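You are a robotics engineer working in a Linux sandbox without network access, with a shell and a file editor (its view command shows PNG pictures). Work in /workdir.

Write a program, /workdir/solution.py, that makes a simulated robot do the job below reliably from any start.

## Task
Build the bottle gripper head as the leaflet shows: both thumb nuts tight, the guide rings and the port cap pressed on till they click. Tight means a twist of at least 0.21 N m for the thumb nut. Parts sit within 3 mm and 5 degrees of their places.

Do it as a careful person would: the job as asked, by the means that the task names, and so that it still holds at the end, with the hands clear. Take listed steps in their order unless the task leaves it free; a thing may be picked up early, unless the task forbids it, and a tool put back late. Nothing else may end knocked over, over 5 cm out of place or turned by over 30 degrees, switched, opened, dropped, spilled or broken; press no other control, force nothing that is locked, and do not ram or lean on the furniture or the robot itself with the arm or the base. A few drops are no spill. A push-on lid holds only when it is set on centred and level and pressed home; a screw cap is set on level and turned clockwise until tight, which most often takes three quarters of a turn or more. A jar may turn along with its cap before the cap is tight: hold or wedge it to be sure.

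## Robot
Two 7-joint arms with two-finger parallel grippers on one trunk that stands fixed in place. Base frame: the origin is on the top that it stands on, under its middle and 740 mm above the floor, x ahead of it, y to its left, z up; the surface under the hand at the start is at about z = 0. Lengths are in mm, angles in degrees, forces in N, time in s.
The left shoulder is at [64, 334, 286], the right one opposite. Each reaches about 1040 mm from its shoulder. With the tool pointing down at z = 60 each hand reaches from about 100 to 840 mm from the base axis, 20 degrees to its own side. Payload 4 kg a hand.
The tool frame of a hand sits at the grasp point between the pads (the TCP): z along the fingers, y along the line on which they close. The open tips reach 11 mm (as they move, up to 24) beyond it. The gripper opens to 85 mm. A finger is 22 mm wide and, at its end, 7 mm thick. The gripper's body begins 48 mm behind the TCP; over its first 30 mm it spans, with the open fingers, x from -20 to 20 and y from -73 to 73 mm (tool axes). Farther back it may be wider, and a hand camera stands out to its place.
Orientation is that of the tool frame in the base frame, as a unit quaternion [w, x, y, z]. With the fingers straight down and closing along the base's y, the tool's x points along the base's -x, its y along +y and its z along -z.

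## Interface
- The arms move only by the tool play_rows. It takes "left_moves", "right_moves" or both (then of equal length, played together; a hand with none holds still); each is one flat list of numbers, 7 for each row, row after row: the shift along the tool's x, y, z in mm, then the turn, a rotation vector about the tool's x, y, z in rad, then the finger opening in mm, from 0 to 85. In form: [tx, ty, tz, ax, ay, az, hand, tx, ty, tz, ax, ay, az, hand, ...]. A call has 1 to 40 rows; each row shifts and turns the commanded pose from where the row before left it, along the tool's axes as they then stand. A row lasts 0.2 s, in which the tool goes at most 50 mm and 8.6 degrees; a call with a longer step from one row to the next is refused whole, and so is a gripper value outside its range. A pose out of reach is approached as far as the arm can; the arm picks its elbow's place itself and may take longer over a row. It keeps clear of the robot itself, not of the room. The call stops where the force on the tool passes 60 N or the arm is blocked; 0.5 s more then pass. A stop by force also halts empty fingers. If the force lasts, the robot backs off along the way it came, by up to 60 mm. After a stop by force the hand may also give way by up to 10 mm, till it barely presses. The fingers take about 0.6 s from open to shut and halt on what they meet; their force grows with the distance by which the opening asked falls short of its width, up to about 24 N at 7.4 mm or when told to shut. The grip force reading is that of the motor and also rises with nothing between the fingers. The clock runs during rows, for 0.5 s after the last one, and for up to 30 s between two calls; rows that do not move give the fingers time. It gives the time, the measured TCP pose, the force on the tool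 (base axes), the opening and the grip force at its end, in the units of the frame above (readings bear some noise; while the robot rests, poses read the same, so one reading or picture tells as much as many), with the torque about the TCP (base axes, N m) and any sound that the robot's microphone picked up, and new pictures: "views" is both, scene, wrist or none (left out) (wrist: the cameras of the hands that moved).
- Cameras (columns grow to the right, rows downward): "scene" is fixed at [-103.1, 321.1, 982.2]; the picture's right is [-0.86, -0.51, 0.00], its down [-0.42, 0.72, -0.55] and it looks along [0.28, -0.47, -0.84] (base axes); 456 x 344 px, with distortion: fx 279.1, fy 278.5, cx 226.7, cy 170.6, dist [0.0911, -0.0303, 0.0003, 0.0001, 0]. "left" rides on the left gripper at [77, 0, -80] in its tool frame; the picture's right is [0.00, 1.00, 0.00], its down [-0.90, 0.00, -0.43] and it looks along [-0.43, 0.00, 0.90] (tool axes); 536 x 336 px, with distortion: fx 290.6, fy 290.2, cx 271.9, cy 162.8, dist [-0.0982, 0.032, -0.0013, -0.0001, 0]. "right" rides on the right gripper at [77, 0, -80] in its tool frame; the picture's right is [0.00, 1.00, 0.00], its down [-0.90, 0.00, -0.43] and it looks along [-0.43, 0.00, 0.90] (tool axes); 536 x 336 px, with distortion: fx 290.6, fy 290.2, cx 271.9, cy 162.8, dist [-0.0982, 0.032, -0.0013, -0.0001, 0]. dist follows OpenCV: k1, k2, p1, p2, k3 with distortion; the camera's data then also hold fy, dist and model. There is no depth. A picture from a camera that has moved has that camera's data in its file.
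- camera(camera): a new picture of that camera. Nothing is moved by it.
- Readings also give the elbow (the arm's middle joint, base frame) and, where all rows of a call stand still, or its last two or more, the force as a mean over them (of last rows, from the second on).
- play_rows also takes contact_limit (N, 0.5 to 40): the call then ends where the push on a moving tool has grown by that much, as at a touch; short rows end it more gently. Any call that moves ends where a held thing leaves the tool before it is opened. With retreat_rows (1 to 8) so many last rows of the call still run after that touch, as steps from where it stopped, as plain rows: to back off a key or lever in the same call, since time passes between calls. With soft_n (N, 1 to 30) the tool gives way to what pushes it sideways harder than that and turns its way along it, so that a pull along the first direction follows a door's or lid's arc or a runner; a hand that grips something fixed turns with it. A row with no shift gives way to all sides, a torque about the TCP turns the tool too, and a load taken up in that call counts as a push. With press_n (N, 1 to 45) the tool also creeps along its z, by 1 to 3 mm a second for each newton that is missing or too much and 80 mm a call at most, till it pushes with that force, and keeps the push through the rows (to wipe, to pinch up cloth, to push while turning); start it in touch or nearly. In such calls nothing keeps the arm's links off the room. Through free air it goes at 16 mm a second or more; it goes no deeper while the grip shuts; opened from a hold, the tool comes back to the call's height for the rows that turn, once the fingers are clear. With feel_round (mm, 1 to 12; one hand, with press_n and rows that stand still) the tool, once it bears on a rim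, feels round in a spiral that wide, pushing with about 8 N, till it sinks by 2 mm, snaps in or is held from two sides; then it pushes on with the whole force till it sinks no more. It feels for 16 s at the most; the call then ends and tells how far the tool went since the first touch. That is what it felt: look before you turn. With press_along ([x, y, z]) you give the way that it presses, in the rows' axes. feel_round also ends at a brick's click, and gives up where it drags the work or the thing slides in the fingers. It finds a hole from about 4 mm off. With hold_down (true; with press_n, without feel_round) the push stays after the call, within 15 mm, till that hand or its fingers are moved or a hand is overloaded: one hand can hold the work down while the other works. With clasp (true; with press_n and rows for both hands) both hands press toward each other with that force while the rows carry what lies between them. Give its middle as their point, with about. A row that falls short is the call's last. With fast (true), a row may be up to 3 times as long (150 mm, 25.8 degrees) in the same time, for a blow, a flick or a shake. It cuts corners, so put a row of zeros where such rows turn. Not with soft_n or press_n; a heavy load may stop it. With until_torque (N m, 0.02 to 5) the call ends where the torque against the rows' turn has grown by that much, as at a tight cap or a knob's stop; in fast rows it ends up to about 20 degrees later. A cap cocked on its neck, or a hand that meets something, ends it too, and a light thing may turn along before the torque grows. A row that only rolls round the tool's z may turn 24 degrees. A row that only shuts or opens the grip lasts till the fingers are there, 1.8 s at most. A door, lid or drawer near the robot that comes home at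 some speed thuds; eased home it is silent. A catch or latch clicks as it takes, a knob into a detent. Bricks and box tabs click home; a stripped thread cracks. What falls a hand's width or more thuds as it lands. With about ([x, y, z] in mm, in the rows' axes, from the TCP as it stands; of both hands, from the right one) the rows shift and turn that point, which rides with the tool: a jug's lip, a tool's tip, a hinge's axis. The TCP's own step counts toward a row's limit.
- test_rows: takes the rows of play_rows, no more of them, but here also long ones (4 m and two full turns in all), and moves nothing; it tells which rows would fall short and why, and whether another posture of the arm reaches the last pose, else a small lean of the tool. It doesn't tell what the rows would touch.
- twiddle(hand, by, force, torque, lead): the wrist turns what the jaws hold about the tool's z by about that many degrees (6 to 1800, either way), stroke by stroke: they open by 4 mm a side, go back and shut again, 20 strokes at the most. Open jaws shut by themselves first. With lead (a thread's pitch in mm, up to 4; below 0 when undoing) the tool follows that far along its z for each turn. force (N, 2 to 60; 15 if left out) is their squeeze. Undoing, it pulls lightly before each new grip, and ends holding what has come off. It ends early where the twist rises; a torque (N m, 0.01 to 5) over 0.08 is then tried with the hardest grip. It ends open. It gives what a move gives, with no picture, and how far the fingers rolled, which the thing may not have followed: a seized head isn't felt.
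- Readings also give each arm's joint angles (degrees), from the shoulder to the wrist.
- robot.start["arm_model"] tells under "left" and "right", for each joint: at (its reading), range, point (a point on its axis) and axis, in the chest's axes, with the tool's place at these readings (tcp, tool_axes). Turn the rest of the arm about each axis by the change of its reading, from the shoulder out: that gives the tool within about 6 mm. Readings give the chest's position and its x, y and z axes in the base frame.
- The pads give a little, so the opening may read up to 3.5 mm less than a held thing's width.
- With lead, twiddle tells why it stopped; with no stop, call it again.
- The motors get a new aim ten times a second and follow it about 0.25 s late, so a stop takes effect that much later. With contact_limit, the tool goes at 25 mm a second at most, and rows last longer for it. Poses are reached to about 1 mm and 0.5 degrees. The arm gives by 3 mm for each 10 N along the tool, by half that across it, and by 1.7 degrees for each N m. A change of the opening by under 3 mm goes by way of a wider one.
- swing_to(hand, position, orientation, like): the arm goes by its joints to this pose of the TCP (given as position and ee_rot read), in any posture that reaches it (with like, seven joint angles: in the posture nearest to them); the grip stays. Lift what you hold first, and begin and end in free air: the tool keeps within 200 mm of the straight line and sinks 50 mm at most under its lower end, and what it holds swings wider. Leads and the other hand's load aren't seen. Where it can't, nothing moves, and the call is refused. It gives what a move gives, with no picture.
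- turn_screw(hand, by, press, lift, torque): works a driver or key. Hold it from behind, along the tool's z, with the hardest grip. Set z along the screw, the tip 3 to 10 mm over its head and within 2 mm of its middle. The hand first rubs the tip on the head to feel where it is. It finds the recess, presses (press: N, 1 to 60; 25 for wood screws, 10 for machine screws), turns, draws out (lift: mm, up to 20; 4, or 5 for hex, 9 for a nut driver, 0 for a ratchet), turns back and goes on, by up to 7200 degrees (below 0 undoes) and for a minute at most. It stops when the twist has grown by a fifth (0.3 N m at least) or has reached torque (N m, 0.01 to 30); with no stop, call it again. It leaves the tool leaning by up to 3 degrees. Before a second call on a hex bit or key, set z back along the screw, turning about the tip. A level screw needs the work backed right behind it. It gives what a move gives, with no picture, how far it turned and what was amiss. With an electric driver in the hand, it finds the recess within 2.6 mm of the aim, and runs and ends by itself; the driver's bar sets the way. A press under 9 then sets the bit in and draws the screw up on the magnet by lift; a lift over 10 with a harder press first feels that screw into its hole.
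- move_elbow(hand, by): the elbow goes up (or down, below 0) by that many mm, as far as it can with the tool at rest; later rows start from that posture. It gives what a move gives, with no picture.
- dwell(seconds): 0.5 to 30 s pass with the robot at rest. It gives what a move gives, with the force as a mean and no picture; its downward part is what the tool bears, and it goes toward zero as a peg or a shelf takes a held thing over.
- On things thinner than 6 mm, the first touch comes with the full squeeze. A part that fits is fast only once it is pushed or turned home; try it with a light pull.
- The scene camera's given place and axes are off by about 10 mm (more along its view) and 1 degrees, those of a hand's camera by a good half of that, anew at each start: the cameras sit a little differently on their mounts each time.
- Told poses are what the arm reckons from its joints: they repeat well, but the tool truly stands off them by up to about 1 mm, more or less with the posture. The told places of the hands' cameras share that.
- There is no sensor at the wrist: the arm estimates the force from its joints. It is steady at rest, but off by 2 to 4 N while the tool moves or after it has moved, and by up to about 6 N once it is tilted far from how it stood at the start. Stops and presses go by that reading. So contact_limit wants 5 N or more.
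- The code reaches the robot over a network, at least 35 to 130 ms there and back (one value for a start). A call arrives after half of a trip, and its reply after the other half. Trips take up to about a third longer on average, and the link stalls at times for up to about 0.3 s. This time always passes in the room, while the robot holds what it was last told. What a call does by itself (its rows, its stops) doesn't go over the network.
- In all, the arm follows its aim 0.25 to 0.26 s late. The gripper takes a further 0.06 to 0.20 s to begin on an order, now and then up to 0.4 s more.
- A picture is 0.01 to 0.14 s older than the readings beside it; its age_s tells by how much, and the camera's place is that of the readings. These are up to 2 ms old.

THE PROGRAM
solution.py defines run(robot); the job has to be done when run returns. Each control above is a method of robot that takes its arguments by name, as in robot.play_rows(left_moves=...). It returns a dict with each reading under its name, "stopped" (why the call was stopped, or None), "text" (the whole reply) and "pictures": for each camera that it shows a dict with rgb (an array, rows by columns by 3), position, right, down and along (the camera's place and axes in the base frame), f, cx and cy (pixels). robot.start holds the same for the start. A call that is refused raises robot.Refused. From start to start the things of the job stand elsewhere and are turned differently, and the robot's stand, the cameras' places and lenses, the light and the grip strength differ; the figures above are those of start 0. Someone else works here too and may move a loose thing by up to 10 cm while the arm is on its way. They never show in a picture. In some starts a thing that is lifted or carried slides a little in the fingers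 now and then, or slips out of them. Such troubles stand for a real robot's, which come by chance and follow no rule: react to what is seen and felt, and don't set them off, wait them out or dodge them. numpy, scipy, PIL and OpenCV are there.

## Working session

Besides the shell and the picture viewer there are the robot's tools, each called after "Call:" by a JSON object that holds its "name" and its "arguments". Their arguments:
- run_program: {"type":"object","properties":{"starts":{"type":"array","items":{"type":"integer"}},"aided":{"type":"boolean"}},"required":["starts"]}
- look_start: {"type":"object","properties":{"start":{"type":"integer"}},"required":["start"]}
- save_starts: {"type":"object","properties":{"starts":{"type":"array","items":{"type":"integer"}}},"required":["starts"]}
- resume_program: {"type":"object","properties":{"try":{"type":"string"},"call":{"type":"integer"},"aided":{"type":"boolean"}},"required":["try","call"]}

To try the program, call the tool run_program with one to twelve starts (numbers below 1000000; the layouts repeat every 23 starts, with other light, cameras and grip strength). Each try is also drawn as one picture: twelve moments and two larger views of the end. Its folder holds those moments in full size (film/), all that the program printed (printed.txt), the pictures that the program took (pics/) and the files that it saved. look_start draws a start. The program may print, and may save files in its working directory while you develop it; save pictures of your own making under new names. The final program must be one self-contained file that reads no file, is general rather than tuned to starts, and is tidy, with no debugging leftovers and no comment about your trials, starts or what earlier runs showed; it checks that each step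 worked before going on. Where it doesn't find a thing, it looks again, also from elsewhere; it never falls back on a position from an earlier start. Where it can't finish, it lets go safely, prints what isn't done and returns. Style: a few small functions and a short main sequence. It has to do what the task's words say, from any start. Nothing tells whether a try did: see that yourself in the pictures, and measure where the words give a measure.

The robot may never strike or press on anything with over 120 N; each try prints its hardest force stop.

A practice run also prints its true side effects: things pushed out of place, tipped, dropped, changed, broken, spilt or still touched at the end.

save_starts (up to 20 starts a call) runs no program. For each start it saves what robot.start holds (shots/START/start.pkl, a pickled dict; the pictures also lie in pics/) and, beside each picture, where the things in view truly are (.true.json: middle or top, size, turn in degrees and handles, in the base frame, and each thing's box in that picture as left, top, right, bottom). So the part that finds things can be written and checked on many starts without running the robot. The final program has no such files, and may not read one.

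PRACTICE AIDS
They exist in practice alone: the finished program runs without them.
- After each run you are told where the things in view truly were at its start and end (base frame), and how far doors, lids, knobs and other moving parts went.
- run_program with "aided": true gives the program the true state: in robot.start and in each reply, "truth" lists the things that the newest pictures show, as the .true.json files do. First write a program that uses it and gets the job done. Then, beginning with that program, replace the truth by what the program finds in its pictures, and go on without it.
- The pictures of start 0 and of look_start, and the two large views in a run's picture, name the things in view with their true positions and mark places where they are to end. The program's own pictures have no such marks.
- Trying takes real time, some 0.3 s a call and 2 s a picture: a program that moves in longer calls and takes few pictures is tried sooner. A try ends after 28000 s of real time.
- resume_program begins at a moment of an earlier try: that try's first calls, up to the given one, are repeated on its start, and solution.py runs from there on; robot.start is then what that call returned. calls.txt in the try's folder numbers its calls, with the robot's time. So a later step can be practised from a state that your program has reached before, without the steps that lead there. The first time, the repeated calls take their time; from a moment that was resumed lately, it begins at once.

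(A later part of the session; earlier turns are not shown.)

```bash
cd /workdir; cat dev/p7_job.py
```

```text
# ---------------------------------------------------------------- choosing grips

MARGIN, HOVER = 10.0, 70.0
BRUSH = 1.7  # the finger tips go this much lower for the thin plate, so that they brush the table
BRIDGE = 42.0  # the opening with a finger in each of two holes of the plate
THREAD_PITCH, THREAD_LENGTH = 1.25, 8.0
SLIDES = (0, 0), (50, 0), (-50, 0), (0, 22), (0, -22)
STEEP, ASLANT = (0, 7, -7, 14, -14, 22, -22), (33, -33, 45, -45)
PITCHES = {1: (STEEP, ASLANT), 0: (ASLANT, (70, -70, 90, -90, 110, -110)), -1: (ASLANT, (0,))}  # by way up: the plain ones, the others


def grips(part, plain):
    """Ways to hold a part, as (cost, the part in the tool frame). The plain ones are central. They lean little if
    the part is upright; if not, they hold it aslant, so that the hand can give it a quarter turn."""
    kind, way_up, found = part.kind, part.way_up(), []
    if part.is_steep():
        return pinches() + bridges(-10, (0, 14, -14, 28, -28))
    offsets = {PLATE: [(41, 0), (-41, 0)], GUIDE: [(7.5, 0), (-7.5, 0), (0, 19.2), (0, -19.2)]}.get(kind, [(7.5, 0), (-7.5, 0)])
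    upright = max(kind.grip, 1.2 - max(part.p[2] - kind.width / 2 * abs(part.R[2, 1]), 0))
    lowest = {1: upright, 0: max(kind.grip - 5, 2), -1: 2}[way_up]
    for pitch in PITCHES[way_up][0] + PITCHES[way_up][1] * (not plain):
        R, lean = facing(0, pitch).T, np.radians(pitch)
        for extra, (x, y) in enumerate([(np.clip(pitch / 2, -5, 5), 0)] + offsets * (way_up > 0 and not plain)):
            height = (2 if y else lowest) + 11 * abs(np.sin(lean))
            if kind is PLATE or abs(pitch) > 60 or height - x * np.tan(lean) < kind.height - (4 if way_up else 3):
                grip = kind.at(tip_reach(kind.width - 2 * abs(y)) * UP - R @ [x, y, height], R)
                cost = (pitch / (8 if kind is PLATE else 20)) ** 2 if way_up > 0 else 3 + abs(abs(pitch) - 45) / 10
                found.append((cost + min(extra, 1), grip.flipped() if way_up < 0 else grip))
    return found + bridges(upright, STEEP[:5]) * (kind is PLATE and not plain)


def bridges(lowest, pitches):
    """Ways to hold the plate with a finger in each of two holes."""
    found = []
    for pitch, x in itertools.product(pitches, (41.25, -41.25)):
        R, height = facing(90, pitch).T, lowest + 11 * abs(np.sin(np.radians(pitch)))
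        found.append((8 + abs(pitch), PLATE.at(tip_reach(BRIDGE) * UP - R @ [x, 0, height], R)))
    return found


def pinches():
    """Ways to hold the plate across its thickness, at one of its long edges."""
    found = []
    for pitch, x, side in itertools.product(STEEP, (0, 41, -41), (1, -1)):
        R = facing(0, pitch).T @ turn('x', 90 * side)
        found.append(((pitch / 10) ** 2 + abs(x) / 41, PLATE.at(tip_reach(PLATE.height) * UP - R @ [x, 11 * side, 3], R)))
    return found


def grip_width(grip):
    """The opening of a grip: across the part or, off its middle, across its wall or from hole to hole."""
    if abs(grip.R[1, 2]) > 0.7:
        return grip.kind.height
    return BRIDGE if abs(grip.p[1]) > 30 else grip.kind.width - 2 * abs(grip.p[1])


def levelled(part):
    """The poses of a part that the fingers may follow, the best first. They take a leaning plate by its corners, so
    its poses are tipped back about its lower edge: a little or, where room is short, all the way."""
    if part.kind is not PLATE or part.is_steep():
        return [part]
    roll = np.arcsin(part.R[2, 1])
    tips = sorted({np.clip(roll, -most, most) for most in np.radians([8, 13, 90])}, key=abs)
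    return [part.at(part.p + (7 * abs(roll - tip) - 29 * abs(tip)) * UP, part.R @ turn('x', -np.degrees(tip))) for tip in tips]


def above(spot):
    """Where a part is brought before it is lowered onto a spot: the fingers may reach below the plate."""
    return spot.at(spot.p + 12 * UP * (spot.kind is PLATE), spot.R)


def posed(spots, way_up):
    """Upright spots, with the part turned this way up. The plate is to lean so that it falls flat."""
    if way_up == 0 and spots and spots[0].kind is PLATE:
        return [spot.at(spot.p + 22 * UP, spot.R @ turn('x', roll)) for spot in spots for roll in (50, -50)]
    if way_up == 0:
        return [spot.kind.lying(spot.p, yaw) for i, spot in enumerate(spots) for yaw in 45 * i + np.arange(0, 360, 90)]
    return [spot if way_up > 0 else spot.flipped() for spot in spots]


def hand_poses(grip, goal, spins):
    """The tool poses that have a gripped part at `goal`, spun about its axis by each of `spins`."""
    R = goal.R @ turn('z', spins) @ grip.R.T
    return goal.p - R @ grip.p, R


def best_way(scene, arm, p, R, rise, slides, *fingers, **things):
    """For each tool pose: the cost of getting between it and the open, and the sideways slide that this begins
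    with. `slides` are the choices, along the tool's x and y."""
    slides = np.array([unit(R @ [x, y, 0] * [1, 1, 0]) * np.hypot(x, y) + 3 * UP * bool(x or y) for x, y in slides])
    home = (arm.shoulder - p) * [1, 1, 0]
    home *= np.maximum(1 - 330 / np.linalg.norm(home, axis=1, keepdims=True), 0)
    offsets = np.array([share * slides + UP for share in (0, 0.3)] + [slides + z * UP for z in (1, 12, 28, rise / 2, rise)]
                       + [slides + (rise + 100) * UP + share * home for share in (0.3, 0.6)])
    risks = scene.risk(arm, (p + offsets).reshape(-1, 3), np.tile(R, (offsets[..., 0, 0].size, 1, 1)), *fingers, **things)
    risks = risks.reshape(offsets.shape[:-1])
    costs = risks[:-2].mean(0) + np.minimum(risks[-2:].sum(0), 4) + 3 * (np.arange(len(slides)) > 0)[:, None]
    return costs.min(0), slides[costs.argmin(0), np.arange(len(p))]


# ---------------------------------------------------------------- the job

SURVEY = [(-25, 400, 470, 180, -45), (-55, 400, 480, 180, -15), (-45, 420, 420, 255, 0), (-20, 380, 450, 180, -15),
          (-10, 400, 430, 95, 0), (25, 330, 480, 180, -20), (65, 380, 470, 180, -8), (100, 330, 450, 130, -5)]


class Job:
    """One arm works at a time; the other waits, turned outward."""

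    def __init__(self, robot):
        self.arms, self.scene, self.views = [Arm(robot, 'left'), Arm(robot, 'right')], Scene(), []
        self.busy, self.whim, self.missing, self.hunches, self.blocked = self.arms[1], 0.0, None, [], []

    def survey(self):
        """Looks over the table with both hands, and again from other stances until the manifold shows."""
        for nudge in (0, 12, -12):
            stops = np.array(SURVEY) + [nudge, 0, 0, 0, 0]
            for arm in self.arms:
                arm.line(arm.hand.p + [-20, 0, max(370 - arm.hand.p[2], 0)])
            left, right = self.arms
            right.swing(right.mirrored(*stops[-1]))
            left.swing(left.mirrored(*stops[0]))
            self.scene, self.views = Scene(), []
            self.take_in(np.vstack([self.sweep(left, stops), self.sweep(right, stops[::-1])]))
            if self.scene.head:
                return
        raise DeadEnd('the manifold was not found')

    def sweep(self, arm, stops):
        """Takes a picture at each stop and corrects the camera by them. Returns the details that they share."""
        for stop in stops:
            arm.follow([arm.mirrored(*stop)])
            self.views.append(arm.picture())
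        return calibrate(self.views[-len(stops):])

    def take_in(self, details):
        scene = self.scene
        scene.fixed += filter(None, [find_leaflet(self.views, details)])
        views = [view.without(scene.fixed) for view in self.views]
        head, share = find_manifold(views)
        if share > 0.3:
            scene.head = head
            scene.note_plate([find_plate(views, 12)], 0.4)
            scene.uneven = scene.stock(PLATE)
            for view in views:
                scene.carve(view)
            scene.note(self.views, 8)

    def travel(self, arm, p, R, opening=None):
        """Takes an arm to a pose. Fingers that are to change their opening travel at the narrower one."""
        if self.busy is not arm:
            self.park()
            self.busy = arm
        if opening and opening < arm.opening:
            arm.set_fingers(opening)
        if arm.wound_up():
            self.unwind(arm)
        if not arm.follow(self.scene.route(arm, p, R)):
            raise Trouble(f'the {arm.side} arm fell short of its way')
        if opening and opening > arm.opening:
            arm.set_fingers(opening)

    def unwind(self, arm):
        """Swings the joints back, in the open and with the upper arm nearly upright, where that hardly moves the hand.
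        The upper arm should end leaning to the side that it leans to now."""
        arm.follow(self.scene.route(arm, *arm.pose(arm.mirrored(30, 310, 420, 180, 0))))
        arm.call(arm.robot.move_elbow, hand=arm.side, by=200)
        for outward in np.copysign(25, arm.joints[1]) * np.array([1, 2, -1]):
            with contextlib.suppress(Refusal):
                return arm.swing(arm.mirrored(30, 310 + outward, 420, 180, 0))

    def park(self):
        self.travel(self.busy, *self.busy.pose(self.busy.mirrored(90, 360, 400, 180, 0)))

    def look(self, arm):
        self.views.append(arm.picture())
        self.scene.carve(self.views[-1])
        return self.views[-1]

    def look_at(self, spot):
        """Looks at a spot from a direction that is safe, clear, new and otherwise left to chance."""
        scene, R = self.scene, facing(*np.mgrid[0:360:20, -25:30:15].reshape(2, -1))
        sights = R @ [0.3, 0, -0.95] * np.linspace(30, 330, 16)[:, None, None] + spot
        hidden = np.min([thing.distance(sights) for thing in scene.fixed + scene.loose + [scene.head]], (0, 1)) < 5
        stale = np.linalg.norm(sights[-1] - self.views[-1].eye, axis=1) < 130
        p = sights[-1] - R @ [77, 0, -80]
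        costs = np.array([scene.risk(arm, p, R, 85) + (arm is not self.busy) for arm in self.arms])
        costs += 4 * hidden + 3 * stale + 2 * RANDOM.random(len(p))
        side, i = np.unravel_index(costs.argmin(), costs.shape)
        if np.isinf(costs.min()):
            raise Trouble('a spot cannot be looked at')
        self.travel(self.arms[side], p[i], R[i], 85)
        return self.look(self.arms[side])

    def search(self, kind, spots, looks=1):
        """Looks at one spot after another until there is one more part of this kind. Tells whether there is."""
        scene, known = self.scene, len(self.scene.stock(kind))
        for spot in spots:
            with contextlib.suppress(Trouble):
                views = [self.look_at(spot * [1, 1, 0]) for _ in range(looks)]
                scene.note(views, 4, kind, middle=spot[:2], half=(300, 300))
                if kind is PLATE:
                    tipped = find_tipped_plate([view.without(scene.fixed) for view in self.views[-4:]], spot * [1, 1, 0])
                    scene.note_plate([tipped] + [find_plate(views, z) for z in (5, 25, 50)], 0.55)
            if len(scene.stock(kind)) > known:
                return True
        return False

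    def find(self, kind):
        """Searches for a part: where one went missing or half showed, under the plate, and all over the table."""
        scene = self.scene
        views = [view.without(scene.fixed + scene.loose + [scene.head]) for view in self.views[:2 * len(SURVEY)]]
        faint = [] if kind is PLATE else sorted(find_parts(views, kind, 8), key=lambda hit: -hit[1])
        hunches = self.hunches[:-3:-1] + [part for part, _ in faint if scene.clutter_at(part.p) > 0][:2]
        if self.search(kind, [part.p for part in hunches]):
            return
        for plate in scene.stock(PLATE) * (kind is RING):
            self.hunches.append(plate)
            self.move(*self.plan([plate], None, 0))
            if self.search(kind, plate.world([[0, 0, 0], [-120, 0, 0], [120, 0, 0]])):
                return
        spots = np.mgrid[-100:700:250, -750:751:250, 0:1].reshape(3, -1).T
        if not self.search(kind, 2 * sorted(spots, key=lambda spot: np.linalg.norm(spot - scene.head.p))):
            raise (DeadEnd if self.whim > 1 else Trouble)(f'no {kind.name} was found within reach')

    def best_pose(self, arm, grip, goal, rise, taken=None, sliding=False):
        """The safest way for an arm to put a gripped part at `goal`, or to take it (`taken`) from there. Returns the
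        cost, the tool's pose, and the slides on the way in and on the way out."""
        p, R = map(np.vstack, zip(*[hand_poses(grip, pose, grip.kind.spins) for pose in levelled(goal)]))
        slides, width = SLIDES if sliding and not goal.is_steep() else SLIDES[:1], grip_width(grip)
        cost, way_in = best_way(self.scene, arm, p, R, rise, slides[:3], width + MARGIN, without=taken)
        way_out = way_in
        if goal.is_steep():
            way_in = -25 * R[:, :, 2]
            cost += best_way(self.scene, arm, p + way_in, R, rise, slides, width + MARGIN)[0] / 4
        elif taken:
            leaving, way_out = best_way(self.scene, arm, p + 2 * UP, R, rise, slides, width, grip, without=taken)
            cost += leaving / 4
        cost += 3 * (np.arange(len(p)) // len(grip.kind.spins)) + angle_between(arm.hand.R, R) / 900
        cost += sum(8 * (np.linalg.norm(p - hand.p, axis=1) < 20) * (R[:, :, 1] @ hand.R[:, 1]) ** 16 for hand in self.blocked)
        cost += self.whim * RANDOM.random(len(p))
        i = cost.argmin()
        return cost[i], Thing(None, p[i], R[i]), way_in[i], way_out[i]

    def costs(self, choices, *goal):
        """For each arm and grip, the cost of its best pose."""
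        return np.array([[cost / 2 + self.best_pose(arm, grip, *goal)[0] + 0.2 * (arm is not self.busy)
                          for cost, grip in choices] for arm in self.arms]) + self.whim * RANDOM.random(len(choices))

    def free_spots(self, part, goal):
        """A few places on bare table, between a part and its goal, where the part has room."""
        scene, kind, chosen = self.scene, part.kind, []
        spots = [kind.at([x, y, 0], turn('z', yaw)) for x in range(160, 561, 40)
                 for y in range(-400, 401, 40) for yaw in ((0, 45, 90, 135) if kind is PLATE else (0,))]
        skins = np.array([spot.world(kind.skin) for spot in spots])
        things = [(thing, 0) for thing in scene.fixed + scene.loose + [scene.head]] + [(thing, 35) for thing in scene.uneven]
        room = np.min([thing.distance(skins + z * UP) - margin for thing, margin in things for z in (0, 25)], (0, 2))
        bare = np.all([scene.clutter_at(skins + shift).max(1) == 0 for shift in [0, *circle(15, 0, 4)]], 0)
        ranks = [np.linalg.norm(spot.p - (part.p + goal.p) / 2) - 6 * min(gap, 50) for spot, gap in zip(spots, room)]
        for i in np.argsort(ranks):
            if bare[i] and room[i] > 12 and all(np.linalg.norm(spots[i].p - other.p) > 110 for other in chosen):
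                chosen.append(spots[i])
        return chosen[:5]

    def relays(self, part, goal, rise):
        """Spots on the table where a part is upright, nearer to upright or at least has room, each with the cost of
< truncated lines 269-300 >
..., False, 3 - 2 * self.whim), (False, False, 5), (False, True, np.inf)):
            options = [option for part in parts for option in self.options(part, goal, rise, plain, relay)]
            best = min([best, *options], key=lambda option: option[0])
            if best[0] < good_enough:
                return best[1:]
        in_the_way = [other for other in self.scene.loose
                      if goal and other not in parts and other.distance(np.array([part.middle() for part in parts])).min() < 60]
        if in_the_way:
            return self.plan(in_the_way, None, 0)
        raise Trouble(f'a {parts[0].kind.name} cannot be gripped where it is', parts[0])

    def confirm(self, arm, part):
        """Looks at a part from close by and returns it as it is seen there."""
        scene, kind, view = self.scene, part.kind, self.look(arm)
        scene.forget(part)
        scene.note([view], 3, None if part.way_up() > 0 else kind, middle=part.p[:2], half=(150, 150))
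        if any(abs(other.way_up()) != abs(part.way_up()) for other in scene.alike(part)):
            raise Trouble(f'a {kind.name} is not the way up that it seemed')
        scene.forget(part)
        if kind is PLATE:
            seen, share = best_fit([fit_plate(part, [view], [1.5, 1.5, doubt, 2 * doubt, doubt / 2, 0.5]) for doubt in (0.5, 2)])
        else:
            seen, share = fit_round(part, [view], 1.5)
            share = max(share, likeness(seen, view) + 0.2)
        if share < 0.42:
            raise Trouble(f'a {kind.name} is no longer where it was seen', part)
        scene.loose.append(seen)
        return seen

    def pick(self, part, arm, grip):
        kind, width = part.kind, grip_width(grip)
        _, hand, way_in, way_out = self.best_pose(arm, grip, part, HOVER, part, True)
        self.blocked.append(hand)  # unless the arm gets there
        self.travel(arm, hand.p + way_in + HOVER * UP, hand.R, width + MARGIN)
        self.blocked.pop()
        seen = self.confirm(arm, part)
        hand = hand.within(part).out_of(seen)
        if np.isinf(self.scene.risk(arm, hand.p[None] + UP, hand.R[None], width + MARGIN, without=seen)):
            raise Trouble(f'there is no room to grip a {kind.name}')
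        self.scene.loose.remove(seen)
        limit = 8 + 4 * min(self.whim, 2)
        arm.line(hand.p + (way_in if way_in.any() else HOVER / 2 * UP), hand.R, contact_limit=limit + 2)
        if arm.line(hand.p - BRUSH * (kind is PLATE) * UP, hand.R, contact_limit=limit) < 2.5:
            arm.set_fingers(max(width - 12, 0))
        else:
            self.blocked.append(hand)
        if abs(arm.width - width) < 3:
            arm.held = seen.within(arm.hand)
            arm.held.p[1] = grip.p[1]
        else:
            arm.set_fingers(width + MARGIN)
        slide = way_out if arm.held else way_in
        if slide.any():
            arm.line(hand.p + slide, hand.R, contact_limit=15)
        arm.line(hand.p + slide + HOVER * UP, hand.R, step=25)
        if not arm.held:
            raise Trouble(f'the fingers did not get a {kind.name}', seen)

    def check_grip(self, arm, view):
        """Measures how the held part sits, in case it has slid."""
        part = arm.held.out_of(arm.hand)
        seen, share = fit(part, [view], [2, 2, 2, 2, 2, 0.5 * (part.kind is PLATE)])
        if share > 0.5 and np.abs(seen.world(part.kind.skin) - part.world(part.kind.skin)).max() > 3:
            arm.held = seen.within(arm.hand)

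    def set_down(self, arm, spots):
        """Sets the held part down on the safest of these spots."""
        level = Thing(None, UP, facing(0))
        grip = arm.held if grip_width(arm.held) == BRIDGE else levelled(arm.held.out_of(level))[-1].within(level)
        ways = [(*self.best_pose(arm, grip, above(spot), HOVER, spot)[:2], spot) for spot in spots]
        cost, hand, spot = min(ways, key=lambda way: way[0], default=(np.inf, None, None))
        if np.isinf(cost):
            raise Trouble(f'there is no room to set a {grip.kind.name} down')
        self.travel(arm, hand.p + HOVER * UP, hand.R)
        arm.line(hand.p + 8 * UP, hand.R, contact_limit=10)
        arm.line(hand.p + spot.p - above(spot).p - UP, hand.R, step=4, contact_limit=6)
        if arm.hand.p[2] > hand.p[2] + 7 + 4 * self.whim:
            arm.line(hand.p + HOVER * UP, hand.R, step=25)
            self.scene.uneven.append(spot)
            raise Trouble(f'something is in the way of setting a {grip.kind.name} down')
        self.let_go(arm)
        if spot.is_steep():
            self.missing = spot
        else:
            self.scene.loose.append(spot)

    def empty_hand(self):
        arm = self.busy
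        if arm.held:
            part = arm.held.out_of(arm.hand)
            self.set_down(arm, posed(self.free_spots(part, part), -arm.held.way_up()))

    def let_go(self, arm):
        arm.set_fingers(arm.width + MARGIN)
        arm.line(arm.hand.p + HOVER * UP, step=25)

    def seat(self, kind, seat):
        return kind.at(self.scene.head.world(seat + kind.short * UP), self.scene.head.R)

    def measure_head(self, view):
        head, share = fit(self.scene.head, [view], [1, 1, 0, 0, 0, 0.2])
        if share > 0.3:
            self.scene.head = head

    def insert(self, arm, seat):
        kind = arm.held.kind
        gap = kind.entry - seat[2] - kind.short
        cost, hand, *_ = self.best_pose(arm, arm.held, self.seat(kind, seat), gap + 55)
        p, R = hand.p, hand.R
        if not np.isfinite(cost):
            raise Trouble(f'a {kind.name} cannot be fitted as it is held')
        looks = p + (gap + 55) * UP + np.outer([90, -90, 0] if kind is PLATE else [0], R[:, 1])
        risks = self.scene.risk(arm, looks, np.array([R] * len(looks)), arm.width, arm.held)
        self.travel(arm, looks[np.argmin(risks + 5 * (np.arange(len(looks)) == 2))], R)
        view = arm.picture()
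        self.check_grip(arm, view)
        self.measure_head(view.without([arm.held.out_of(arm.hand)]))
        places, axes = hand_poses(arm.held, self.seat(kind, seat), np.arange(0, 360, 180 if kind is PLATE else 1))
        p, R = (poses[angle_between(R, axes).argmin()] for poses in (places, axes))
        for height in (30, 4, 4):
            arm.line(p + (gap + height) * UP, R)
        down, home, arm.clicked = (-UP @ R).tolist(), p[2] + np.clip(gap / 2, 2.5, 4), False
        arm.line(p - 12 * UP, R, step=4, contact_limit=8)
        if arm.hand.p[2] > home - 1.5 and not arm.clicked:
            arm.play(rest=3, press_n=10, press_along=down, feel_round=3)
            arm.line(arm.hand.p - (arm.hand.p[2] - p[2] + 12) * UP, step=4, contact_limit=8)
        if kind.clicks and not arm.clicked:
            arm.play(rest=8, press_n=25, press_along=down)
        if not (arm.clicked if kind.clicks else arm.hand.p[2] <= home):
            arm.line(p + (gap + 55) * UP, R, step=20)
            if kind.clicks and any(lost.kind is kind for lost in self.hunches):
                arm.held = arm.held.flipped()  # it may have landed upside down, which looks much the same
            raise Trouble(f'a {kind.name} did not go on')
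        self.let_go(arm)

    def shows(self, kind, seat):
        """Whether a part shows over its seat, from where the hand is or else from other sides."""
        head = self.scene.head
        for side in range(3):
            view = self.look_at(head.world(seat + kind.height * UP)) if side else self.look(self.busy)
            if presence(view, head, kind, seat) > 0.8:
                return True
        return False

    def rub_down(self, kind, top):
        """Feels with the finger tips for a point on a part's top, and rubs the part down if it is high there. Returns
        how much too high it is then."""
        opening, rise = 16 if kind is PLATE else kind.width - 18, kind.entry + kind.height + 25 - top[2]
        heading, pitch = np.mgrid[0:360:10, -21:22:7].reshape(2, -1)
        R = facing(heading, pitch)
        p = top - tip_reach(opening) * R[:, :, 2] + np.outer(11 * np.abs(np.sin(np.radians(pitch))), UP)
        costs = np.array([best_way(self.scene, arm, p, R, rise, SLIDES[:1], opening)[0] + (arm is not self.busy)
                          + angle_between(arm.hand.R, R) / 900 for arm in self.arms]) + (pitch / 10) ** 2
        if np.isinf(costs.min()):
            raise Trouble(f'there is no room to press a {kind.name} down')
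        side, i = np.unravel_index(costs.argmin(), costs.shape)
        arm, p, R = self.arms[side], p[i], R[i]
        self.travel(arm, p + rise * UP, R, opening)
        arm.line(p - 8 * UP, R, step=4, contact_limit=6)
        if arm.hand.p[2] - p[2] > 3 or kind.clicks and arm.hand.p[2] - p[2] > -5:
            beats = np.linspace(0, 2 * np.pi, 40)
            wiggle = (0 if kind.clicks else 2.5) * np.c_[np.sin(4 * beats), np.sin(5 * beats), 0 * beats]
            arm.play(arm.hand.p + wiggle, [R] * 40, press_n=25 if kind.clicks else 8, press_along=(-UP @ R).tolist())
        high = arm.hand.p[2] - p[2]
        arm.line(p + rise * UP, R, step=25)
        return high

    def press_home(self, kind, seat):
        """Whether a part is felt at its seat. The plate is felt at both ends, and after a mishap first between two
        bells, since it may hang on their rims."""
        if kind is PLATE and self.whim and self.rub_down(kind, self.scene.head.world([41, 0, kind.entry - 11])) > 3:
            return False
        tops = self.scene.head.world([seat + [x, y, kind.height] for x, y in (STUDS if kind is PLATE else [(0, 0)])])
        highs = [self.rub_down(kind, top) for top in tops]
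        if max(highs) > 3:
            raise Trouble(f'a {kind.name} sits too high')
        return min(highs) > -5

    def strokes(self, nut):
        """The arm and the tool poses for the longest safe stroke about a nut's axis."""
        spins, options = np.arange(0, -570, -8), []
        for arm, (cost, grip) in itertools.product(self.arms, grips(nut, True)):
            p, R = hand_poses(grip, nut, spins)
            risks = np.max([self.scene.risk(arm, p + z * UP, R, NUT.width + 12) for z in (1, HOVER)], 0)
            options += [(risks[i:i + rows].max() / 2 + cost + 50 / rows + 0.2 * (arm is not self.busy), arm, grip, spins[i:i + rows])
                        for rows in (26, 18, 12, 7) for i in range(45)]
        cost, *stroke = min(options, key=lambda option: option[0])
        if not np.isfinite(cost):
            raise Trouble('there is no room to turn a thumb nut')
        return stroke

    def tighten(self, seat):
        """Screws a nut down in strokes with the hardest grip. It is tight when it holds so hard that its corners force
        the turning jaws apart, which takes about 0.3 N m."""
        nut = self.seat(NUT, seat)
        arm, grip, spins = self.strokes(nut)
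        p, R = hand_poses(grip, nut, spins)
        self.travel(arm, p[0] + HOVER * UP, R[0], NUT.width + 12)
        p, R = hand_poses(grip, fit_round(nut, [arm.picture()], 1)[0], spins)
        holds, travel = 0, THREAD_PITCH * (spins[0] - spins) / 360
        for sunk in np.arange(0, 2 * THREAD_LENGTH, travel[-1]):
            places, widths = p - np.minimum(sunk + travel, THREAD_LENGTH)[:, None] * UP, []
            if arm.line(places[0], R[0], contact_limit=8) > 3:
                break
            arm.set_fingers(0)
            stops = range(len(R) - 4 * (sunk + travel[-1] > THREAD_LENGTH - 0.5), len(R) + 1)
            for first, last in zip([1, *stops], stops):
                arm.play(places[first:last], R[first:last], start=(places[first - 1], R[first - 1]))
                widths.append(arm.width)
            holds = holds + 1 if np.max(widths - np.minimum.accumulate(widths)) > 0.35 else 0
            arm.set_fingers(NUT.width + 12)
            if holds == 2:
                break
            arm.play(places[::-1], R[::-1], rest=1)
        arm.line(arm.hand.p + HOVER * UP, step=25)
        if holds < 2:
            raise Trouble('a thumb nut does not get tight')

    def move(self, part, arm, grip, spot):
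        self.pick(part, arm, grip)
        if spot:
            self.set_down(arm, [spot])

    def fetch(self, kind, seat):
        """Takes a part in hand as its seat needs it, by way of the table if the grip has to be changed."""
        for _ in range(6):
            if self.missing:
                lost, self.missing = self.missing, None
                self.hunches.append(lost)
                self.search(lost.kind, 2 * [lost.p], looks=2)
            if not self.scene.stock(kind):
                self.find(kind)
            self.move(*self.plan(self.scene.stock(kind), self.seat(kind, seat), kind.entry - seat[2] - kind.short + 55))
            if self.busy.held:
                return
        raise Trouble(f'no grip on a {kind.name} suits its place')

    def put_on(self, kind, seat):
        """Puts a part on the manifold and checks it there. After a mishap it may be there already."""
        self.empty_hand()
        if self.whim and self.shows(kind, seat) and self.press_home(kind, seat):
            self.missing = None
            return
        self.fetch(kind, seat)
        self.insert(self.busy, seat)
        if not (self.press_home if kind is PLATE else self.shows)(kind, seat):
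            raise Trouble(f'a {kind.name} is not where it was put', self.seat(kind, seat))

    def persist(self, attempts, step, *arguments):
        """Tries a step until it works, with choices that are more and more left to chance."""
        for attempt in range(attempts):
            self.whim = 0.5 * attempt
            try:
                return step(*arguments)
            except Trouble as trouble:
                print(f'Trouble: {trouble}.')
                self.missing = trouble.lost or self.missing
        raise DeadEnd('the step was tried in vain')

    def mount(self, kind, seat):
        self.persist(10, self.put_on, kind, seat)
        if kind is NUT:
            self.persist(3, self.tighten, seat)
            seat = seat - THREAD_LENGTH * UP
        self.scene.head.shape = self.scene.head.shape.plus(kind.shape, seat)

    def lower(self):
        """Lets go of a part for which no spot was found, on whatever is under it."""
        arm = self.busy
        if arm.held:
            arm.line(arm.hand.p * [1, 1, 0], contact_limit=6)
            self.let_go(arm)

    def finish(self):
        """Lets go of what is still held and takes the hand out of the way."""
        for step in (self.empty_hand, self.lower, self.park) if self.scene.head else ():
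            with contextlib.suppress(Trouble):
                step()


def run(robot):
    job = Job(robot)
    steps = [(kind, seat) for kind in (RING, BELL, PLATE, NUT, LINER, GUIDE, CAP) for seat in kind.seats]
    try:
        job.survey()
        while steps:
            job.mount(*steps[0])
            del steps[0]
    except (Trouble, DeadEnd) as trouble:
        print(f'Stopped: {trouble}. Not done:', ', '.join(kind.name for kind, _ in steps))
    job.finish()
```

```bash
cd /workdir; ls; ls -d runs/* tries/* 2>/dev/null | tail -15
```

```text
__pycache__
dev
pics
runs
shots
solution.py
start0
view
runs/047_start135
runs/047_start136
runs/047_start137
runs/048_start138
runs/048_start139
runs/048_start140
runs/048_start141
runs/048_start142
runs/048_start143
runs/048_start144
runs/048_start145
runs/048_start146
runs/048_start147
runs/048_start148
runs/048_start149
```

```bash
cd /workdir; cat dev/z_debug.py; cat dev/lg.sh; sed -n 265,305p dev/p7_job.py
```

```text
# ================= DEV ONLY
import pickle, time, traceback, warnings
warnings.filterwarnings('ignore')
np.set_printoptions(precision=1, suppress=True, linewidth=220)
_LOG = open('log.txt', 'w'); _S = dict(t=0, n=0, pic=0, truth=None, job=None, tag='')
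def _log(*a):
    print('%6.1f' % _S['t'], *a, file=_LOG, flush=True)
def _hpr(R):
    h, p, r = Rotation.from_matrix(R * [-1, 1, -1]).as_euler('ZYX', degrees=True); return np.array([h, -p, r])
def _show(x):
    if isinstance(x, Thing): return f'<{x.kind.name if x.kind else "thing"} {x.p} {Rotation.from_matrix(x.R).as_euler("ZYX", degrees=True)}>'
    if isinstance(x, Kind): return x.name
    if isinstance(x, Arm): return x.side
    if isinstance(x, View): return 'view'
    if isinstance(x, (tuple, list)): return '(' + ', '.join(map(_show, x[:8])) + ')'
    if isinstance(x, np.ndarray) and x.shape == (3, 3) and abs(x).max() < 1.01: return 'hpr' + str(_hpr(x))
    if isinstance(x, np.ndarray) and x.size > 9: return 'arr'
    if isinstance(x, float): return '%.2f' % x
    return str(x)
class _Spy:
    def __init__(s, robot): s._r = robot; s.start = robot.start; s.Refused = robot.Refused
    def __getattr__(s, name):
        def call(**kw):
            try: d = getattr(s._r, name)(**kw)
            except Exception as e: _log('REFUSED', name, repr(e)[:300]); raise
            _S['n'] += 1; _S['t'] = d.get('t', _S['t']); _S['truth'] = d.get('truth') or _S['truth']; _S['last'] = d
            if name == 'camera': return d
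            side = kw.get('hand') or ('left' if 'left_moves' in kw else 'right')
            w, x, y, z = d[side + '_ee_rot']; rows = kw.get(side + '_moves', [])
            extra = [l for l in d['text'].split('\n') if l.strip() and not l.startswith(('left_', 'right_', 'chest', 't:')) and 'joints allow' not in l and 'changed by as much' not in l]
            _log('   #%d' % _S['n'], side[0], name[:5], len(rows) // 7, {k: v for k, v in kw.items() if np.isscalar(v) and k != 'hand'} or '', np.array(d[side + '_position']),
                 _hpr(Rotation.from_quat([x, y, z, w]).as_matrix()), 'w', d[side + '_grip_width'], 'F', np.array(d[side + '_ft_force']), 'Tz', d[side + '_ft_torque'][2],
                 'j %.0f %.0f %.0f' % tuple(d[side + '_joint angles'][:3]), 'f%.0f' % d[side + '_finger_force'], 'STOP' if d['stopped'] else '', ' | '.join(extra)[:330])
            return d
        return call
def _trace(cls, name):
    f = getattr(cls, name)
    def g(self, *a, **k):
        if name in ('mount', 'pick', 'insert', 'tighten', 'set_down', 'survey', 'search', 'find', 'shows', 'rub_down', 'unwind'): _log(name.upper(), _show(a)); _S['tag'] = name
        c = time.process_time()
        try: r = f(self, *a, **k)
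        except (Trouble, DeadEnd) as e: _log('TROUBLE in', name, e); raise
        if name in ('plan', 'search', 'shows', 'rub_down'): _log('  ', name, '->', _show(r), 'cpu %.1f' % (time.process_time() - c))
        return r
    setattr(cls, name, g)
for _n in ('mount', 'pick', 'insert', 'tighten', 'set_down', 'survey', 'plan', 'confirm', 'find', 'search', 'shows', 'rub_down', 'unwind'):
    if hasattr(Job, _n): _trace(Job, _n)
_trace(Scene, 'route')
_fit = fit
def fit(thing, views, spread, masked=True):
    r = _fit(thing, views, spread, masked)
    import sys
    who = sys._getframe(1).f_code.co_name
    if who in ('fit_round', 'fit_plate'): who = sys._getframe(2).f_code.co_name
    if who not in ('<listcomp>', 'likeness', 'find_parts', 'calibrate', 'find_manifold', 'find_plate', 'find_leaflet', 'presence', '<genexpr>', 'find_tipped_plate'):
        _log('   fit in', who, _show(thing), 'moved', thing.local(r[0].p), Rotation.from_matrix(thing.R.T @ r[0].R).as_rotvec(degrees=True), 'share %.2f' % r[1])
    return r
_presence = presence
def presence(*a):
    r = _presence(*a); _log('   presence %.2f' % r); return r
_picture = Arm.picture
def _pic(self):
    v = _picture(self); d = _S['last']; c = self.camera; _S['pic'] += 1; sc = _S['job'].scene
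    name = 'v%03d' % _S['pic']; _log('   picture', name, '#%d' % _S['n'], _S['tag'])
    pic = dict(d['pictures'][self.side]); pic['rgb'] = cv2.imencode('.png', pic['rgb'])[1]
    pickle.dump(dict(pic=pic, p=self.hand.p, R=self.hand.R, width=self.width, side=self.side, truth=d.get('truth'), cam=(c.shift, c.twist, c.tint), tag=_S['tag'],
                     held=self.held and (self.held.kind.name, self.held.p, self.held.R), head=sc.head and (sc.head.p, sc.head.R, sc.head.shape.lathes, sc.head.shape.boxes),
                     loose=[(t.kind.name, t.p, t.R) for t in sc.loose], fixed=[(t.p, t.R) for t in sc.fixed[1:]]), open(name + '.pkl', 'wb'))
    return v
Arm.picture = _pic
_init = Job.__init__
def _new(self, robot): _init(self, robot); _S['job'] = self
Job.__init__ = _new
_run = run
def run(robot):
    t0 = time.time()
    try: _run(_Spy(robot))
    except Exception: _log(traceback.format_exc()); print(traceback.format_exc()[-600:])
    print('sim %.0f s, real %.0f s, cpu %.0f s, calls %d' % (_S['t'], time.time() - t0, time.process_time(), _S['n']))
#!/bin/bash
# lg.sh run 'from-pattern' lines
grep -m1 -A$3 "$2" runs/$1/log.txt | sed 's/stops so far: [0-9]*, the hardest at [0-9]* N//; s/{.contact_limit.: \([0-9]*\)}/cl\1/; s/play_ //; s/  */ /g; s/ Tz [-0-9.]*//; s/the commanded pose is now the measured one//; s/ \[0\. 0\. 0\.\]//g' | cut -c1-${4:-190}
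        return chosen[:5]

    def relays(self, part, goal, rise):
        """Spots on the table where a part is upright, nearer to upright or at least has room, each with the cost of
        going on from there."""
        places, again = self.free_spots(part, goal or part), grips(part.kind.at([0, 0, 0]), False)
        onward = self.costs(again, goal, rise) if goal else 0
        for way_up in range(part.way_up(), min(part.way_up() + 2, 2)):
            for spot in posed(places, way_up):
                if spot.is_steep():
                    yield spot, 8
                elif way_up > 0:
                    yield spot, 2 + np.min(self.costs(again, spot, HOVER, part) + onward)
                else:
                    yield spot, 2 + np.min(self.costs(grips(spot, True), spot, HOVER, part)) + 20 - 20 * way_up

    def options(self, part, goal, rise, plain, relay):
        """Moves for one part, as (cost, part, arm, grip, spot)."""
        choices, ways = grips(part, plain), []
        taking = self.costs(choices, part, HOVER, part, not plain)
        possible = np.isfinite(taking).any(0)
        choices, taking = list(itertools.compress(choices, possible)), taking[:, possible]
        if choices and relay:
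            ways = [(taking + self.costs(choices, above(spot), HOVER, part) + onward, spot)
                    for spot, onward in self.relays(part, goal, rise)]
        elif choices and goal and part.R[2, 2] > np.cos(np.radians(6)):
            ways = [(taking + self.costs(choices, goal, rise), None)]
        for costs, spot in ways:
            arm, choice = np.unravel_index(costs.argmin(), costs.shape)
            yield costs.min(), part, self.arms[arm], choices[choice][1], spot

    def plan(self, parts, goal, rise):
        """The next move toward having one of these parts at `goal`: (part, arm, grip, spot). With a spot, the part
        is to be set down there: for another grip, or because it is in the way. Without a goal, it is only moved aside."""
        best = (np.inf,)
        for plain, relay, good_enough in ((True, False, 3 - 2 * self.whim), (False, False, 5), (False, True, np.inf)):
            options = [option for part in parts for option in self.options(part, goal, rise, plain, relay)]
            best = min([best, *options], key=lambda option: option[0])
            if best[0] < good_enough:
                return best[1:]
        in_the_way = [other for other in self.scene.loose
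```

```bash
cd /workdir; for r in 048_start143 048_start147; do echo == $r; grep -B8 -A10 -m1 'fell short' runs/$r/log.txt | cut -c1-330; done; grep -h 'STOP' runs/04[78]*/log.txt | sed 's/.*STOP//; s/[0-9.]\+/N/g' | cut -c1-120 | sort | uniq -c | sort -rn | head -20
```

```text
== 048_start143
 231.9    #123 l play_ 3  [ -9.3 435.4 137. ] [-59.6  32.6  -0.4] w 31.6 F [-0.8  1.6 -1.5] Tz -0.02 j -79 29 57 f0  
 231.9 TROUBLE in pick a gripper bell slipped out of the fingers
 231.9 SHOWS (gripper bell, [82.5  0.  53. ])
 231.9    picture v033 #124 shows
 231.9    presence 0.00
 232.9    #125 l play_ 16  [ -9.1 434.8 139.7] [-59.6  33.   -0.3] w 31.6 F [ 0.4 -0.7 -0.6] Tz 0.02 j -79 29 57 f0 STOP stopped in row 2 (left hand): the held thing left the tool; the commanded pose is now the measured one
 233.8    #126 l play_ 13  [ 25.3 401.1 167.1] [-74.1  29.8   2.9] w 31.6 F [-0.2  1.8 -1.4] Tz -0.07 j -63 13 60 f0  left hand out of reach, approached as far as the arm can: row 2 (row 2: the arm would meet the robot's body; short by 9.0 mm and 2.0 degrees)
 237.0    #127 l play_ 6  [ 24.8 401.7 400.1] [-74.   29.6   2.8] w 31.6 F [ 0.5  0.2 -1.3] Tz -0.01 j -94 -12 15 f0  
 237.0 TROUBLE in shows the left arm fell short of its way
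 237.0 SHOWS (gripper bell, [82.5  0.  53. ])
 237.0    picture v034 #128 shows
 237.0    presence 0.09
 237.0 UNWIND (left)
 241.3    #129 l play_ 14  [328.8 485.4 420.6] [-149.9    0.1    0.6] w 31.6 F [-1.2  0.3  0.1] Tz 0.01 j -54 0 -23 f0  
 242.2    #130 l move_ 0 {'by': 200} [328.8 485.4 420.6] [-149.9    0.1    0.6] w 31.6 F [-2.4  0.1  0.1] Tz 0.01 j -54 0 -23 f0  left hand out of reach, approached as far as the arm can: row 1
 244.9    #131 l swing 0  [349.7 497.5 420.2] [-149.9   -0.2    0.1] w 31.6 F [ 1.5 -1.8 -0.1] Tz -0.01 j -35 3 -5 f0  
 248.2    #132 l play_ 10  [256.9 167.7 354.2] [-179.9    5.2   -0. ] w 31.6 F [ 0.4 -0.6  0.3] Tz -0.03 j -3 -5 -35 f0  
 249.8    #133 l play_ 3  [256.9 167.6 354.1] [-179.9    5.2   -0. ] w 84.8 F [-0.3 -0.2  0.2] Tz -0.03 j -3 -5 -35 f0  
 249.8    picture v035 #134 unwind
== 048_start147
 255.0    #129 l play_ 3  [170.8 458.6 136.9] [-130.2   22.    -0.3] w 31.7 F [ 1.3  0.2 -0.2] Tz -0.07 j -33 16 20 f0  
 255.0 TROUBLE in pick a gripper bell slipped out of the fingers
 255.0 SHOWS (gripper bell, [82.5  0.  53. ])
 255.0    picture v033 #130 shows
 255.0    presence 0.00
 256.1    #131 l play_ 27  [170.5 458.2 137. ] [-130.1   22.1   -0.4] w 32.0 F [ 1.5 -0.7 -0.2] Tz -0.19 j -33 16 20 f0 STOP stopped in row 1 (left hand): the held thing left the tool; the commanded pose is now the measured one
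 258.1    #132 l play_ 22  [175.6 343.  192.9] [-81.5  21.8  -0.9] w 32.0 F [ 0.7 -0.7 -0.6] Tz 0.02 j -28 -9 20 f0  left hand out of reach, approached as far as the arm can: row 7 (row 7: the arm would meet the robot's body; short by 15.0 mm and 6.0 degrees)
 260.0    #133 l play_ 6  [175.6 342.9 400.6] [-81.6  21.6  -0.7] w 32.0 F [ 0.4 -0.8 -0.2] Tz -0.04 j -28 -22 13 f0  
 260.0 TROUBLE in shows the left arm fell short of its way
 260.0 SHOWS (gripper bell, [82.5  0.  53. ])
 260.0    picture v034 #134 shows
 260.0    presence 0.25
 260.0 UNWIND (left)
 263.3    #135 l play_ 12  [329.8 484.6 418.3] [-150.1    0.4   -0.1] w 32.0 F [-0.3 -0.4 -0.5] Tz -0.03 j -13 -0 17 f0  
 264.2    #136 l move_ 0 {'by': 200} [329.3 484.8 418.5] [-149.9    0.5   -0. ] w 32.0 F [-0.1  0.   0.2] Tz -0.05 j -13 -1 17 f0  left hand out of reach, approached as far as the arm can: row 1
 265.8    #137 l swing 0  [306.9 472.4 420. ] [-149.9    0.2   -0.1] w 32.0 F [ 0.5 -0.9  0.7] Tz -0.11 j -29 -4 1 f0  
 268.8    #138 l play_ 11  [295.8  89.9 352.6] [140.1   4.9  -0.3] w 32.0 F [ 1.  -0.7  0.2] Tz 0.02 j 15 10 -36 f0  
 270.6    #139 l play_ 3  [296.6  90.4 353. ] [139.8   4.9  -0.3] w 85.3 F [-0.2 -0.7  2.2] Tz -0.07 j 15 9 -35 f0  
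 270.6    picture v035 #140 unwind
    356  
     75  heard: snap
      6  stopped in row N (left hand): the held thing left the tool; the commanded pose is now the measured one
      3  the left tool went since the first touch: [-N, -N, -N] | stopped in row N (left hand): it sank and bears again, or is h
      3  stopped in row N (right hand): the held thing left the tool; the commanded pose is now the measured one
      3  heard: thud | stopped in row N (right hand): the held thing left the tool; the commanded pose is now the measured one
      2  the right tool went since the first touch: [N, N, -N] | stopped in row N (right hand): it sank and bears again, or is h
      2  the right tool went since the first touch: [-N, -N, -N] | stopped in row N (right hand): it sank and bears again, or is
      2  the left tool went since the first touch: [-N, N, -N] | stopped in row N (left hand): it sank and bears again, or is he
      1  the right tool went since the first touch: [N, -N, -N] | stopped in row N (right hand): it sank and bears again, or is 
      1  the right tool went since the first touch: [-N, N, -N] | heard: snap | stopped in row N (right hand): it sank and bears
      1  the left tool went since the first touch: [N, N, -N] | stopped in row N (left hand): it sank and bears again, or is hel
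      1  the left tool went since the first touch: [N, -N, -N] | stopped in row N (left hand): it sank and bears again, or is he
      1  the left tool went since the first touch: [-N, -N, N] | stopped in row N (left hand): it sank and bears again, or is he
```

```bash
cd /workdir; grep -A2 'play_.*out of reach' runs/04[078]*/log.txt runs/03[89]*/log.txt | sed 's/runs.//; s/.log.txt//; s/ F \[[^]]*\]//; s/Tz [-0-9.]*//; s/  */ /g; s/hand out of reach, approached as far as the arm can//' | cut -c1-230 | head -90
```

```text
048_start143: 233.8 #126 l play_ 13 [ 25.3 401.1 167.1] [-74.1 29.8 2.9] w 31.6 j -63 13 60 f0 left : row 2 (row 2: the arm would meet the robot's body; short by 9.0 mm and 2.0 degrees)
048_start143- 237.0 #127 l play_ 6 [ 24.8 401.7 400.1] [-74. 29.6 2.8] w 31.6 j -94 -12 15 f0 
048_start143- 237.0 TROUBLE in shows the left arm fell short of its way
--
048_start147: 258.1 #132 l play_ 22 [175.6 343. 192.9] [-81.5 21.8 -0.9] w 32.0 j -28 -9 20 f0 left : row 7 (row 7: the arm would meet the robot's body; short by 15.0 mm and 6.0 degrees)
048_start147- 260.0 #133 l play_ 6 [175.6 342.9 400.6] [-81.6 21.6 -0.7] w 32.0 j -28 -22 13 f0 
048_start147- 260.0 TROUBLE in shows the left arm fell short of its way
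```

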